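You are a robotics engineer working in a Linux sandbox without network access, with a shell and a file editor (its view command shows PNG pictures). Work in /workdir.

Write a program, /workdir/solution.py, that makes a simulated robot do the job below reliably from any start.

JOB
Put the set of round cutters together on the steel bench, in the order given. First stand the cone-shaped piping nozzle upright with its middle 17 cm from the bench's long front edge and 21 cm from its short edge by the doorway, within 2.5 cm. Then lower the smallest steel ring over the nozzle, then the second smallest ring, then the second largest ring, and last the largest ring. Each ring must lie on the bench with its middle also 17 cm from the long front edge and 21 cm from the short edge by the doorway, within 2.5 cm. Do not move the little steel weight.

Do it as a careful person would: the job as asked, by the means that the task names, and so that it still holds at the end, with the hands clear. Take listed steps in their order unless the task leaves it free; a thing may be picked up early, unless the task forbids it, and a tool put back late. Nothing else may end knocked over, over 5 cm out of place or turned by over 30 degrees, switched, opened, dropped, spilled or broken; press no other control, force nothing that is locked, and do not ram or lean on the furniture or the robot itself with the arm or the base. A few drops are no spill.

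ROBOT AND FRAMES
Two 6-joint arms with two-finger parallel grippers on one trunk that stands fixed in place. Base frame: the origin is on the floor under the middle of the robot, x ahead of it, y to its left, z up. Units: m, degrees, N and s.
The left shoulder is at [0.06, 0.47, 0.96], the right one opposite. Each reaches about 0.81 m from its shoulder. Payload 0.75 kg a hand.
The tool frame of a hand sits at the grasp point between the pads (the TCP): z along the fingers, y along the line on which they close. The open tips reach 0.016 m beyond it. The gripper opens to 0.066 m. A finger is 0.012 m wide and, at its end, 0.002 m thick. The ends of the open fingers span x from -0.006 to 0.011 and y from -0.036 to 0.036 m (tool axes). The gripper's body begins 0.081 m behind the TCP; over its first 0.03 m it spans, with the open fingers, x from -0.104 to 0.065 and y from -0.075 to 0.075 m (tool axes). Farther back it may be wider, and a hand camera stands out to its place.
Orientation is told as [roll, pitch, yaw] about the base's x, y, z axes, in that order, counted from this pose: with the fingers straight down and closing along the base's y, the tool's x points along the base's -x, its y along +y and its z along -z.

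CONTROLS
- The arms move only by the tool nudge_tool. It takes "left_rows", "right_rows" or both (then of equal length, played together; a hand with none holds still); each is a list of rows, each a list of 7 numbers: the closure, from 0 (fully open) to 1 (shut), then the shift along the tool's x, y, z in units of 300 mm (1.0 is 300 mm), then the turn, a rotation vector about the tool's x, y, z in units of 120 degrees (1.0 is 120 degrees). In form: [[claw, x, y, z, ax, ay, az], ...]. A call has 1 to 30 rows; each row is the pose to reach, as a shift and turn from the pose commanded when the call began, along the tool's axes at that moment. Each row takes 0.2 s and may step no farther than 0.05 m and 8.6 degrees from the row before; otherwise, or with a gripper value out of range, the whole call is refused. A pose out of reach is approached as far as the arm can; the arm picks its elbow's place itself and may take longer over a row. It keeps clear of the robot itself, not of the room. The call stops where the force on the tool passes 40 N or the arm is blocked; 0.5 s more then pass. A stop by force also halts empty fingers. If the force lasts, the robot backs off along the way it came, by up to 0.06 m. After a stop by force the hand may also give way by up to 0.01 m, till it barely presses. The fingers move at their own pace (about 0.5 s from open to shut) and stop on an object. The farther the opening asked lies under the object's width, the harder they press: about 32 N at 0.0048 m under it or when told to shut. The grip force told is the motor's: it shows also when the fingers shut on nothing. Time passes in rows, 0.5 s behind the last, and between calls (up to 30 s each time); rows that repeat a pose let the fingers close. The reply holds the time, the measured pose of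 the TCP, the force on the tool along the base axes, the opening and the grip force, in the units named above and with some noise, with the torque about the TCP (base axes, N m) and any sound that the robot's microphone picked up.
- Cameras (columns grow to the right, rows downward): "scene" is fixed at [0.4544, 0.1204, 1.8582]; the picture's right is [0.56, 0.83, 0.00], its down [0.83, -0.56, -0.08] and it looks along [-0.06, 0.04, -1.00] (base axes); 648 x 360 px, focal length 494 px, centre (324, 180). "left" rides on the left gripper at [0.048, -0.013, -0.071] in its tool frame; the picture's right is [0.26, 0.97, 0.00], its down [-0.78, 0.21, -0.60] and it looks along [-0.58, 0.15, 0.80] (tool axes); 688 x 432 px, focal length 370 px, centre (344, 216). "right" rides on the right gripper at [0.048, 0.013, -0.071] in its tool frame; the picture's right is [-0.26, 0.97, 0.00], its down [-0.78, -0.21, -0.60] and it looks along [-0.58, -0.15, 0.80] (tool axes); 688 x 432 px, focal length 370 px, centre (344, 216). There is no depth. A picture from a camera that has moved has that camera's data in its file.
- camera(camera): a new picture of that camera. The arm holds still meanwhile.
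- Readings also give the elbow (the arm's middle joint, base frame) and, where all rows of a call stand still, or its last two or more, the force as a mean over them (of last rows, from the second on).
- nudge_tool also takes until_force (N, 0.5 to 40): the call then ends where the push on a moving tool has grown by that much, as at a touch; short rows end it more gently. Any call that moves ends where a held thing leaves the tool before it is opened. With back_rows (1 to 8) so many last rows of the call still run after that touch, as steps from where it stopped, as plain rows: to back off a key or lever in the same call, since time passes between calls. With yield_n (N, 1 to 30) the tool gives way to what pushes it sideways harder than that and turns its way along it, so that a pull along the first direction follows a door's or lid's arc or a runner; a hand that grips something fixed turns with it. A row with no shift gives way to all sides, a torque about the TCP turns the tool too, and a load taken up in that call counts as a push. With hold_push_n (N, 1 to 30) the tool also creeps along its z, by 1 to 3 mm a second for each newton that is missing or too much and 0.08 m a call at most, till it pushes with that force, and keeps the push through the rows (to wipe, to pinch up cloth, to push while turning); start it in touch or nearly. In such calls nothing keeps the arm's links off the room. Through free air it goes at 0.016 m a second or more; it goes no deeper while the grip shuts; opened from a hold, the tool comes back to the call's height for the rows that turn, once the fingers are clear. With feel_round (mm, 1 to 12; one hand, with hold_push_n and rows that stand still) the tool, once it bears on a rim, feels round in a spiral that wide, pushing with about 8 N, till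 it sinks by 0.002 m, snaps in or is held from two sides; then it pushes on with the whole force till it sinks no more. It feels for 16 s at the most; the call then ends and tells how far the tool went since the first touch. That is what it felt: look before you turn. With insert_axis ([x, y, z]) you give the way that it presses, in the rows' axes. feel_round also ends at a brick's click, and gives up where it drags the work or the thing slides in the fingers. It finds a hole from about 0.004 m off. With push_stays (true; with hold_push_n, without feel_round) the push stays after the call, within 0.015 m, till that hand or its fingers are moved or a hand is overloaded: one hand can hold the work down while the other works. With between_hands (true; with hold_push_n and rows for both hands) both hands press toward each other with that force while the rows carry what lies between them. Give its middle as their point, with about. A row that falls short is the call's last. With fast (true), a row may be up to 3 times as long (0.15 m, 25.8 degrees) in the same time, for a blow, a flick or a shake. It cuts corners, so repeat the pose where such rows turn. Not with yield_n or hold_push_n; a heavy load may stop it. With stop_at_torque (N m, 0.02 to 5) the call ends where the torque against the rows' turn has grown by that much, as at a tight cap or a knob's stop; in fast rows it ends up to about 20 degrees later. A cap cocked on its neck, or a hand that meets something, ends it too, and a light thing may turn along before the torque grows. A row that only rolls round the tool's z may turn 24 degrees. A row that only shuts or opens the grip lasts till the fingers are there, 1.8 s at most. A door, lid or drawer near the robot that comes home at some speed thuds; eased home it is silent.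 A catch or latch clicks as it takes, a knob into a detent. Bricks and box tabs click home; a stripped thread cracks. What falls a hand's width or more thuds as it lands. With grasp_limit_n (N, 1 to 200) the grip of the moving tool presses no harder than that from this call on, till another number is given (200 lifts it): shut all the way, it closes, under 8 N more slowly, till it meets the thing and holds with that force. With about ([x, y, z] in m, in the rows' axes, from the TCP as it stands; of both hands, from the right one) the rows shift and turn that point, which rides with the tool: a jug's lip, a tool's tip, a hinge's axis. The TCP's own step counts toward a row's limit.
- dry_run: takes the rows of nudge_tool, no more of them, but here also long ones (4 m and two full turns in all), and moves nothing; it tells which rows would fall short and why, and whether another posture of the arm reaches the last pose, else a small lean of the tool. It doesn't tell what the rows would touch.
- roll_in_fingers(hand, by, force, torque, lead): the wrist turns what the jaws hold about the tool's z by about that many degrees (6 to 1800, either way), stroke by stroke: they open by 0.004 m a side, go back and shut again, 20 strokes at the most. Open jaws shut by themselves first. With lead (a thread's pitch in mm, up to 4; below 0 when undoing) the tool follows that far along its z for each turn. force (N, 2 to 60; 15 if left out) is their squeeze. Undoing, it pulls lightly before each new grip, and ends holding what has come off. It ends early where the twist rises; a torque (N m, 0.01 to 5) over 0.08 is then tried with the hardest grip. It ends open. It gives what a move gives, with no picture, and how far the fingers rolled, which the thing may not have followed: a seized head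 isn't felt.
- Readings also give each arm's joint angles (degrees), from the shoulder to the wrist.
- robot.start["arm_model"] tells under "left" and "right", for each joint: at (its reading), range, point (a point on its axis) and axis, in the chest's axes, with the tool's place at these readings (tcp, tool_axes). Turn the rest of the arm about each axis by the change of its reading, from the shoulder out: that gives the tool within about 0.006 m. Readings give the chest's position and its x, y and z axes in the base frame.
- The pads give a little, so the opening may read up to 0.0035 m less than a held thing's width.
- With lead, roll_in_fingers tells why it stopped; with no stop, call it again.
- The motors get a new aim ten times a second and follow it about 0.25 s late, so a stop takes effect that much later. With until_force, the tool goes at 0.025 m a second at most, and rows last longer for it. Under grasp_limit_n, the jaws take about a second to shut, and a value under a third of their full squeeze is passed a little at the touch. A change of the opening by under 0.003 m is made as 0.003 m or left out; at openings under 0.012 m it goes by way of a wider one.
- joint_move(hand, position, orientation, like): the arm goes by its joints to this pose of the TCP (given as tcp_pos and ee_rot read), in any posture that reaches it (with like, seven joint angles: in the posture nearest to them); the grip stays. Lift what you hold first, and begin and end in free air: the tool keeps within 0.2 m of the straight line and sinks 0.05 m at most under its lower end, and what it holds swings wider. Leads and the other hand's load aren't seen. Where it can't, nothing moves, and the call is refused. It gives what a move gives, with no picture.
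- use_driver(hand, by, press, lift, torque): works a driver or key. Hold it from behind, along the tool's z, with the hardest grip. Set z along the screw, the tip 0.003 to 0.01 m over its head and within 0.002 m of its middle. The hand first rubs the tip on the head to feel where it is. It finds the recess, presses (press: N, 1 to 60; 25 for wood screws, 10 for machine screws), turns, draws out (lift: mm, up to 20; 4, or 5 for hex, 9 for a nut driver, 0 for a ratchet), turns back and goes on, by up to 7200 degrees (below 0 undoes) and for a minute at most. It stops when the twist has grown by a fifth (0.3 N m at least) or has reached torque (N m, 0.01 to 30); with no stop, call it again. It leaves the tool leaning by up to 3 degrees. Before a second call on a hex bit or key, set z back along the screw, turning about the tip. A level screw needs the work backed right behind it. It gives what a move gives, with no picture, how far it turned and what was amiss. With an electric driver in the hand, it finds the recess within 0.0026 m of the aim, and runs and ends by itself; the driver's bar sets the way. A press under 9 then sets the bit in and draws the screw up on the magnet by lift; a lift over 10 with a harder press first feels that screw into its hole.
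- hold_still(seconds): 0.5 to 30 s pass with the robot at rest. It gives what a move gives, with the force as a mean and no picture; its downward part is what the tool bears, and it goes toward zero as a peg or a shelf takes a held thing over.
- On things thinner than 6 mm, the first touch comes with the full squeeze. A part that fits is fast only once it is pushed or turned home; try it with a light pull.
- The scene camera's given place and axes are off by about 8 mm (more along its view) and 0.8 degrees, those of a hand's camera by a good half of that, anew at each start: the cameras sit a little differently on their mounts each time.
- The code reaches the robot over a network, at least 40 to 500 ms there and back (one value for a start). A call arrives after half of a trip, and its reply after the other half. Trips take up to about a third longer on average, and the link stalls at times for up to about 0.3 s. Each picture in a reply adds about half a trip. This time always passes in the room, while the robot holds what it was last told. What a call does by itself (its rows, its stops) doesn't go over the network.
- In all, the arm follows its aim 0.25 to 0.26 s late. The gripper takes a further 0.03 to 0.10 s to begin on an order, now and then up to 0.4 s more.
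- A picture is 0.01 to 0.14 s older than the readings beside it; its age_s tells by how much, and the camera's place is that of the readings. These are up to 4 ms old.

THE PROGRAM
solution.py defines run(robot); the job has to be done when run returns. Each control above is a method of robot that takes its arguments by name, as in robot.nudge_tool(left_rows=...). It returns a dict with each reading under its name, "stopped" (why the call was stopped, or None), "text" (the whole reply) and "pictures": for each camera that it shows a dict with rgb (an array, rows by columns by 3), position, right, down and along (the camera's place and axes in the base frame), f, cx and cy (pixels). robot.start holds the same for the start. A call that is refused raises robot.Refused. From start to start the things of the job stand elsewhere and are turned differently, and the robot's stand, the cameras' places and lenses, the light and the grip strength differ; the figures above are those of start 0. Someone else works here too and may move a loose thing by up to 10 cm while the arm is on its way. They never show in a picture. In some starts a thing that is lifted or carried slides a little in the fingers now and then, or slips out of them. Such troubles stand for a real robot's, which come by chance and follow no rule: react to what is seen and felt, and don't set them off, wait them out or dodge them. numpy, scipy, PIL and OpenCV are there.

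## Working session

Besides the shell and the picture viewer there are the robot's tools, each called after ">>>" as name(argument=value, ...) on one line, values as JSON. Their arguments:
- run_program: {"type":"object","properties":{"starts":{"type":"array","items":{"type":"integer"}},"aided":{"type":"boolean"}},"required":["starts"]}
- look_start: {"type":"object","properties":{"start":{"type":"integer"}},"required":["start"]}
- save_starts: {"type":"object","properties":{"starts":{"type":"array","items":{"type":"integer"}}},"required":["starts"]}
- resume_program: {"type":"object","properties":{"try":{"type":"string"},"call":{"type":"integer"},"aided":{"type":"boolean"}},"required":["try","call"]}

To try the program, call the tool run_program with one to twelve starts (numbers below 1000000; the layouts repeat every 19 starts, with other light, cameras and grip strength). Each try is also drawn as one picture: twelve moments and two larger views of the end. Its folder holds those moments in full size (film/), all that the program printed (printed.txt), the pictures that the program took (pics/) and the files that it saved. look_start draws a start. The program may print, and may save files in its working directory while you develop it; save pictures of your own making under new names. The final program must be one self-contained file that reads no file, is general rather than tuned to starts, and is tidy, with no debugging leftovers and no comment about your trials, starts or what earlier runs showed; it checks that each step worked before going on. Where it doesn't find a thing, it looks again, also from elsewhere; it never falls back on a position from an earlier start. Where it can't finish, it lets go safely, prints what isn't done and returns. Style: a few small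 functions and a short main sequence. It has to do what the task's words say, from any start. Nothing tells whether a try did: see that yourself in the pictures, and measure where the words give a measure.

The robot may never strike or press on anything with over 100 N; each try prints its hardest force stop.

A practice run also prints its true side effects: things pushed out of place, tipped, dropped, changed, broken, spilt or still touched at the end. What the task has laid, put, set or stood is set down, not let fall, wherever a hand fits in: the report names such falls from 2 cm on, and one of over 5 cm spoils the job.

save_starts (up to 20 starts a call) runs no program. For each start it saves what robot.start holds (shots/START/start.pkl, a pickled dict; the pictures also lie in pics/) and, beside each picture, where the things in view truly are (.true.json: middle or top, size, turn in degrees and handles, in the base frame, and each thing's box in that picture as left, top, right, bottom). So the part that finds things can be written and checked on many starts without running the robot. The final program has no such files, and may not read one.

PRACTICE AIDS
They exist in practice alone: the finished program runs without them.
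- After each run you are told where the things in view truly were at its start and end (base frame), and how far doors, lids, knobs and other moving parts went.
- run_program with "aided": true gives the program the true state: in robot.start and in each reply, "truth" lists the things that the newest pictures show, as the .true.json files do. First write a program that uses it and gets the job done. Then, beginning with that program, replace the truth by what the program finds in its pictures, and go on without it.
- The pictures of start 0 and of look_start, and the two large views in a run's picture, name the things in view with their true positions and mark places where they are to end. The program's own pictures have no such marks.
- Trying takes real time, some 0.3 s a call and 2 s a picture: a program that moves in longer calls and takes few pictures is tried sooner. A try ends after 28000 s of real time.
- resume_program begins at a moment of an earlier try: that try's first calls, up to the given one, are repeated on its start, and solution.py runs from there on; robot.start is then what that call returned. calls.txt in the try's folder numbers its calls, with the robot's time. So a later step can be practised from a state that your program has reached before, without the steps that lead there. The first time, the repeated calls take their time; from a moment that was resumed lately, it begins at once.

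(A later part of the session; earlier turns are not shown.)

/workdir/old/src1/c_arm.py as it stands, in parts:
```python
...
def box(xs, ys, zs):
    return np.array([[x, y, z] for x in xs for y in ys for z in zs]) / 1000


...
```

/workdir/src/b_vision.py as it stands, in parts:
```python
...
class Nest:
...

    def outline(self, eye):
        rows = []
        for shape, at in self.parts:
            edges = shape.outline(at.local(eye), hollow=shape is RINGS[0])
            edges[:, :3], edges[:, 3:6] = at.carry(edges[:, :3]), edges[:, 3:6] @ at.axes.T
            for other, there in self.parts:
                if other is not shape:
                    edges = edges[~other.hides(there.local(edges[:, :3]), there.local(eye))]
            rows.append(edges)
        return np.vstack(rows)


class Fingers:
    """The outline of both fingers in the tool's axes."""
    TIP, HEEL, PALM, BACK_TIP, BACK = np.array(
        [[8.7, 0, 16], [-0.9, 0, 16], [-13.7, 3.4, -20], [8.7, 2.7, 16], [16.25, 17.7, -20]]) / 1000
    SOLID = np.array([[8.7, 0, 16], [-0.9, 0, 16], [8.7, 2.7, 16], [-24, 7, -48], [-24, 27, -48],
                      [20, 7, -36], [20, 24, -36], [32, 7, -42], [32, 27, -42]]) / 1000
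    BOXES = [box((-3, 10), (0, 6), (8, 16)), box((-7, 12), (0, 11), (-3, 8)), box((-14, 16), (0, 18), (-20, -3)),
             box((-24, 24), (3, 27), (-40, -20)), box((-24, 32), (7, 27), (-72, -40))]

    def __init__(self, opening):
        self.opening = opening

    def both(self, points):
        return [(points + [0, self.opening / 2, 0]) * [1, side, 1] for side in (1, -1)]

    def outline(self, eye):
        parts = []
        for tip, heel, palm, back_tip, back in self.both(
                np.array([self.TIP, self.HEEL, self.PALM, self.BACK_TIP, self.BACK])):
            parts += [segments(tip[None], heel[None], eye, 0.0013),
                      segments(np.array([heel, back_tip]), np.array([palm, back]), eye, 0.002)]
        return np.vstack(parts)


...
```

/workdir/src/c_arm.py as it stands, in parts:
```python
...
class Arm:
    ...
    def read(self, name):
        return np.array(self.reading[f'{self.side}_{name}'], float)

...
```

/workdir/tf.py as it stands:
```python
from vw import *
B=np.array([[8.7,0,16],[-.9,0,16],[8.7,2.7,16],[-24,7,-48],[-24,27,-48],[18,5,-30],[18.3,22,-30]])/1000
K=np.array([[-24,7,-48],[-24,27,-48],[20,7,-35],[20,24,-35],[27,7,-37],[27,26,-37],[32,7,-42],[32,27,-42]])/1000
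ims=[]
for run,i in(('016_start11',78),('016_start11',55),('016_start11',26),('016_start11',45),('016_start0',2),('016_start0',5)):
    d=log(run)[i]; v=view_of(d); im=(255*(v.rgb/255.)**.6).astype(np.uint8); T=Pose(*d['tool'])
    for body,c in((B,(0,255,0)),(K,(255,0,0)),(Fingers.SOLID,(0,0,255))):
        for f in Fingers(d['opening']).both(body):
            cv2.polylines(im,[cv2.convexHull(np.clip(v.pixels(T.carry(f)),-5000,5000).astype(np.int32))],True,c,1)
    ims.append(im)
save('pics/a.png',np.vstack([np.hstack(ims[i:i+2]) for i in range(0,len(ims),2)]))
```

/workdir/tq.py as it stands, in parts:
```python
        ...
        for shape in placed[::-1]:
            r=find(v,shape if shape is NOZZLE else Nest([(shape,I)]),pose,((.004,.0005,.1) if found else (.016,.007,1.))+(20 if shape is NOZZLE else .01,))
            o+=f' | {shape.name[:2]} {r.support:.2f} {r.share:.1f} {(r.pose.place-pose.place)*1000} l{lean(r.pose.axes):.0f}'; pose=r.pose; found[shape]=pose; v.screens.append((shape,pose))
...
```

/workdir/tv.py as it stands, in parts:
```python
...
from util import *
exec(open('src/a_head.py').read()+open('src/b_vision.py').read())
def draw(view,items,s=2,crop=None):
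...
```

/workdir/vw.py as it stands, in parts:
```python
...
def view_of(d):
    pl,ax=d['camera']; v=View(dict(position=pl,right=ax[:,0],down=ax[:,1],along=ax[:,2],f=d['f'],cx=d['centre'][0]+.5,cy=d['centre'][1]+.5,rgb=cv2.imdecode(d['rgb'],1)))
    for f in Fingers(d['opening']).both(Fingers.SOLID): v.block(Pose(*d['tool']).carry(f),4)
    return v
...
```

View /workdir/pics/a.png

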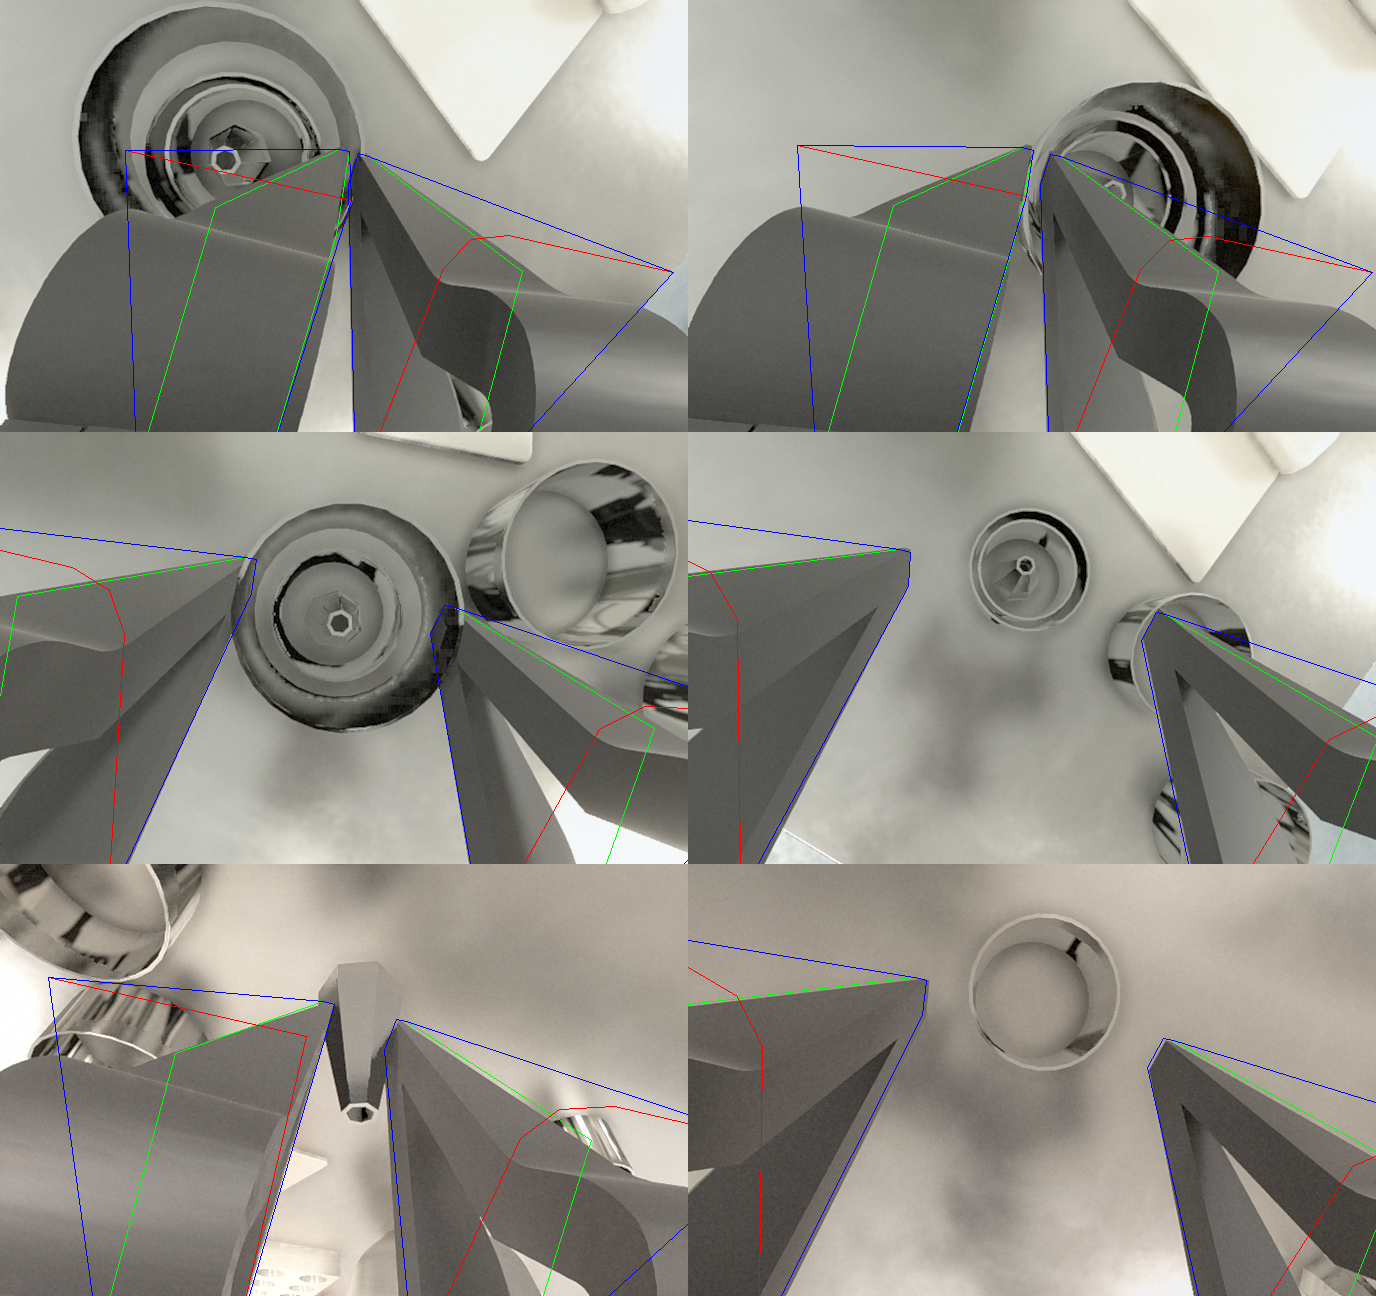

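```bash
cd /workdir && export OMP_NUM_THREADS=1 OPENBLAS_NUM_THREADS=1; python - <<'E'
s=open('src/b_vision.py').read()
a=s.index("    SOLID = np.array("); b=s.index("    BOXES = ")
s=s[:a]+'''    BLADE = np.vstack([TIP, HEEL, BACK_TIP, box([-24], (7, 27), [-48]), box([20.4], (6, 26), [-40])])
    KNUCKLE = np.vstack([box([x], (6, 28), [z]) for x, z in ((-24, -48), (18, -35), (24, -39), (30, -47), (33, -58))])
'''+s[b:]
s=s.replace('''    def outline(self, eye):
        parts = []
        for tip, heel''','''    def bodies(self):
        """Convex bodies that cover the fingers."""
        return self.both(self.BLADE) + self.both(self.KNUCKLE)

    def outline(self, eye):
        parts = []
        for tip, heel''')
open('src/b_vision.py','w').write(s)
import re
for f in('src/c_arm.py','vw.py','tvis.py'):
    t=open(f).read().replace('.both(Fingers.SOLID)','.bodies()'); open(f,'w').write(t)
t=open('tf.py').read().replace("((B,(0,255,0)),(K,(255,0,0)),(Fingers.SOLID,(0,0,255)))","((Fingers.BLADE,(0,255,0)),(Fingers.KNUCKLE,(255,0,0)))"); open('tf.py','w').write(t)
E
python tf.py; cp pics/a.png pics/b.png; sed -i 's/(.016,.007,1.)/(.016,.003,1.)/; s/pose=Pose(\*f\[.guess.\]); found/pose=Pose(*f["guess"]); pose.place[2]=.9; found/' tq.py; python tq.py 016_start11 38 39 41 49 58 62; python tvis.py | tail -6
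```

```text
21 NEST | 44 0.83 1.0 [1.  1.  0.4] l2 | no 0.64 1.0 [-1.2  1.5 -0.1] l2
  25 held 0.76 l2.3 nest 0.73 1.00 d [ 1.5  0.2 -0.1] l1.8 foot [-0.8 -1.  24.4] tool z 81
  26 held 0.82 l2.8 nest 0.65 1.00 d [ 0.2  0.4 -0.8] l1.7 foot [ 0.4 -0.3  7.3] tool z 63
  27 held 0.77 l2.8 nest 0.67 1.00 d [-0.2  0.1  0.2] l1.8 foot [ 0.4 -1.5  6.5] tool z 62
  28 held 0.79 l2.8 nest 0.66 1.00 d [ 0.1  0.  -0.5] l1.7 foot [ 0.2 -0.9  4.3] tool z 60
  29 held 0.79 l3.6 nest 0.65 1.00 d [ 0.1 -0.2  0.5] l1.9 foot [-0.4 -0.9  4.1] tool z 60
  30 held 0.78 l2.7 nest 0.66 1.00 d [-0.2  0.2 -0.1] l1.8 foot [-0.1 -1.4  2.3] tool z 58
  31 held 0.75 l3.0 nest 0.65 1.00 d [ 0.3 -0.2 -0.1] l1.8 foot [-1.  -0.7  0. ] tool z 56
  32 held 0.78 l3.0 nest 0.69 1.00 d [-0.3  0.4  0.5] l1.9 foot [ -1.4  -0.6 -16.3] tool z 41
34 NEST | 54 0.90 1.0 [ 0.5 -1.4  1.7] l1 | 44 0.86 1.0 [-0.   1.6  0.2] l1 | no 0.62 1.0 [-0.3  3.  -0.1] l1
  38 held 0.79 l3.2 nest 0.88 0.23 d [-3.1  2.1 -1.4] l0.1 foot [-2.5  1.9 15.4] tool z 76
  39 held 0.72 l3.1 nest 0.85 0.32 d [ 0.3 -0.6 -0.6] l0.4 foot [-3.7  0.7 -2.4] tool z 60
  40 held 0.85 l1.0 nest 0.86 0.23 d [-0.6  0.3  0.6] l0.4 foot [ 2.5 -3.8  0.5] tool z 62
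  41 held 0.83 l2.1 nest 0.89 0.15 d [ 0.4 -0.4 -0.6] l0.7 foot [  4.4 -10.6   1. ] tool z 61
  42 held 0.82 l3.1 nest 0.80 0.27 d [ 0.1  0.3 -0.5] l1.3 foot [ 1.9 -4.8  2.1] tool z 61
  43 held 0.86 l2.3 nest 0.79 0.23 d [-0.1 -0.9 -1.6] l0.9 foot [ 1.9 -3.8  3.3] tool z 60
45 NEST | 54 0.89 1.0 [ 2.2 -4.4 -0.3] l2 | 44 0.84 1.0 [0.  1.1 0.5] l1 | no 0.63 1.0 [ 0.6  2.6 -0.1] l1
  48 held 0.74 l3.2 nest 0.90 0.30 d [-1.1  1.1  0.9] l0.3 foot [-5.5  2.3 20.6] tool z 82
  49 held 0.78 l4.3 nest 0.85 0.11 d [-0.1 -0.6 -0.6] l0.2 foot [ 8.  -5.3 15. ] tool z 74
51 NEST | 54 0.93 1.0 [-0.3 -1.  -0.4] l1 | 44 0.84 1.0 [0.1 1.1 0.3] l1 | no 0.62 1.0 [ 0.7  2.6 -0.2] l1
  54 held 0.74 l2.6 nest 0.93 0.29 d [-0.9  1.2  1. ] l0.2 foot [-3.8  2.7 17.9] tool z 81
  55 held 0.77 l1.8 nest 0.85 0.34 d [0.6 0.1 0.3] l0.1 foot [-1.9  0.3 -0.4] tool z 65
  56 held 0.80 l2.4 nest 0.80 0.21 d [ 0.2 -0.7 -1.1] l0.2 foot [ 1.3 -2.9  2.6] tool z 65
  57 held 0.78 l3.9 nest 0.82 0.20 d [ 1.5 -0.7  1.1] l0.3 foot [ 3.3 -3.7 -1.2] tool z 61
  58 held 0.77 l4.4 nest 0.65 0.21 d [-0.5 -1.4 -3.7] l0.6 foot [ 2.   2.3 11.4] tool z 70
  59 held 0.75 l3.9 nest 0.70 0.23 d [ 0.8 -0.5 -3.1] l1.5 foot [ 0.6  3.  10.3] tool z 67
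  60 held 0.83 l0.9 nest 0.66 0.27 d [-0.5  0.3  2.1] l0.4 foot [-0.5  1.6  8.2] tool z 66
  61 held 0.81 l1.8 nest 0.69 0.25 d [-0.3 -1.1 -1.5] l0.7 foot [-0.3  0.8  5. ] tool z 61
  62 held 0.86 l0.6 nest 0.69 0.19 d [ 0.3  0.4 -2.7] l1.3 foot [ 1.8 -0.3  7.1] tool z 60
64 NEST | 54 0.79 1.0 [ 1.6  0.1 -4. ] l0 | 44 0.73 0.9 [ 2.5 -3.8  0.4] l0 | no 0.60 1.0 [-1.9  5.6 -0. ] l0
68 NEST | 54 0.82 1.0 [ 0.2  1.  -4. ] l0 | 44 0.74 1.0 [ 2.4 -2.5  0.5] l0 | no 0.61 1.0 [-1.2  3.5 -0.1] l0
72 NEST | 54 0.83 1.0 [-0.9  0.9 -0.9] l0 | 44 0.82 1.0 [ 2.8 -1.2  0.9] l0 | no 0.72 1.0 [ 0.6  3.2 -0.1] l0
  76 held 0.76 l3.5 nest 0.74 0.79 d [3.6 4.  2.5] l3.2 foot [-1.1  5.3 11. ] tool z 80
  77 held 0.87 l2.3 nest 0.78 0.77 d [-0.3 -1.1  0.3] l3.3 foot [ 5.1 -0.8  0.8] tool z 66
  78 held 0.84 l4.2 nest 0.77 0.75 d [0.1 0.3 0.2] l3.4 foot [ 5.6 -1.3  0.1] tool z 64
  79 held 0.73 l4.9 nest 0.72 0.75 d [ 0.1  0.  -1.3] l3.6 foot [ 6.1 -1.4  0.4] tool z 65
  80 held 0.81 l3.9 nest 0.68 0.76 d [-0.8  0.6  0.1] l3.9 foot [ 4.3 -1.6  1.5] tool z 64
  81 held 0.76 l5.6 nest 0.71 0.76 d [ 0.9 -0.7 -1.7] l3.7 foot [ 5.5 -1.8  2.3] tool z 66
  82 held 0.82 l3.1 nest 0.72 0.78 d [-0.4  0.1 -1.4] l3.3 foot [ 4.1 -2.3  5.2] tool z 66
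  83 held 0.80 l4.0 nest 0.69 0.76 d [-0.1  0.1 -0.2] l3.5 foot [ 3.7 -0.6  1.8] tool z 65
  84 held 0.86 l1.5 nest 0.71 0.75 d [-0.2 -0.6 -0.1] l3.2 foot [  3.    0.5 -14. ] tool z 48
86 NEST | 64 0.86 1.0 [ 1.5  0.6 -0.9] l0 | 54 0.88 1.0 [-0.6  0.4  0.6] l0 | 44 0.82 1.0 [ 0.6 -1.2  0.5] l0 | no 0.69 1.0 [ 0.3 -0.9 -0.2] l0
  89 held 0.85 l3.3 nest 0.81 0.84 d [1.2 1.2 2.6] l2.0 foot [-2.2 -4.2 16.6] tool z 81
  90 held 0.84 l4.1 nest 0.78 0.76 d [ 0.  -0.7 -0.8] l2.2 foot [0.4 1.  2.8] tool z 66
  91 held 0.76 l7.2 nest 0.81 0.75 d [-0.4 -0.6 -0.1] l2.3 foot [ -0.7   1.3 -11.9] tool z 56
92 NEST | 74 0.86 1.0 [ 3.  -1.1 -1.2] l0 | 64 0.91 1.0 [-1.7  0.9  0.7] l0 | 54 0.89 1.0 [0.4 0.9 0.3] l0 | 44 0.73 1.0 [1.  0.5 0.2] l0 | no 0.63 1.0 [ 0.2 -1.4 -0. ] l0
44  0  |-35: 8 10,10,10 |-30: 8 10,10,10 |-25: 8 10,10,10 |-20: 8 10,10,10 |-15: 8 10,10,10 |-10: 8 10,10,10 |-5: 8 10,10,10 |0: 8 10,10,10 |5: 8 3,10,10 |10: 8 0,10,10 |15: 7 0,5,10 |20: 7 0,0,10
54  0  |-35: 8 10,10,10 |-30: 8 10,10,10 |-25: 8 10,10,10 |-20: 8 10,10,10 |-15: 8 10,10,10 |-10: 8 7,9,10 |-5: 8 6,6,8 |0: 8 5,5,7 |5: 8 4,5,6 |10: 8 5,4,5 |15: 8 5,4,5 |20: 8 1,3,4
64  1  |-35: 4 5,5,5 |-30: 4 6,5,5 |-25: 4 6,6,6 |-20: 5 7,6,6 |-15: 4 7,7,6 |-10: 4 8,7,6 |-5: 4 7,6,7 |0: 4 6,5,5 |5: 4 5,5,4 |10: 5 4,5,3 |15: 5 4,5,4 |20: 5 3,4,3
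64 -1  |-35: 5 4,4,5 |-30: 5 4,4,5 |-25: 5 4,4,5 |-20: 5 3,4,4 |-15: 5 3,3,4 |-10: 5 3,3,3 |-5: 5 3,3,3 |0: 5 3,3,3 |5: 5 5,3,2 |10: 6 6,2,2 |15: 6 6,3,2 |20: 6 5,3,2
74  1  |-35: 4 5,5,5 |-30: 4 5,5,5 |-25: 4 6,5,5 |-20: 3 6,6,5 |-15: 3 7,6,5 |-10: 3 6,5,4 |-5: 3 5,4,4 |0: 3 5,4,3 |5: 4 5,4,4 |10: 3 4,5,4 |15: 4 4,5,3 |20: 4 4,5,4
74 -1  |-35: 5 4,4,5 |-30: 5 4,4,5 |-25: 5 4,4,5 |-20: 5 3,4,4 |-15: 5 3,4,4 |-10: 5 3,3,4 |-5: 5 3,3,3 |0: 5 3,3,3 |5: 5 5,3,3 |10: 6 6,3,3 |15: 6 6,3,2 |20: 6 5,3,2
```

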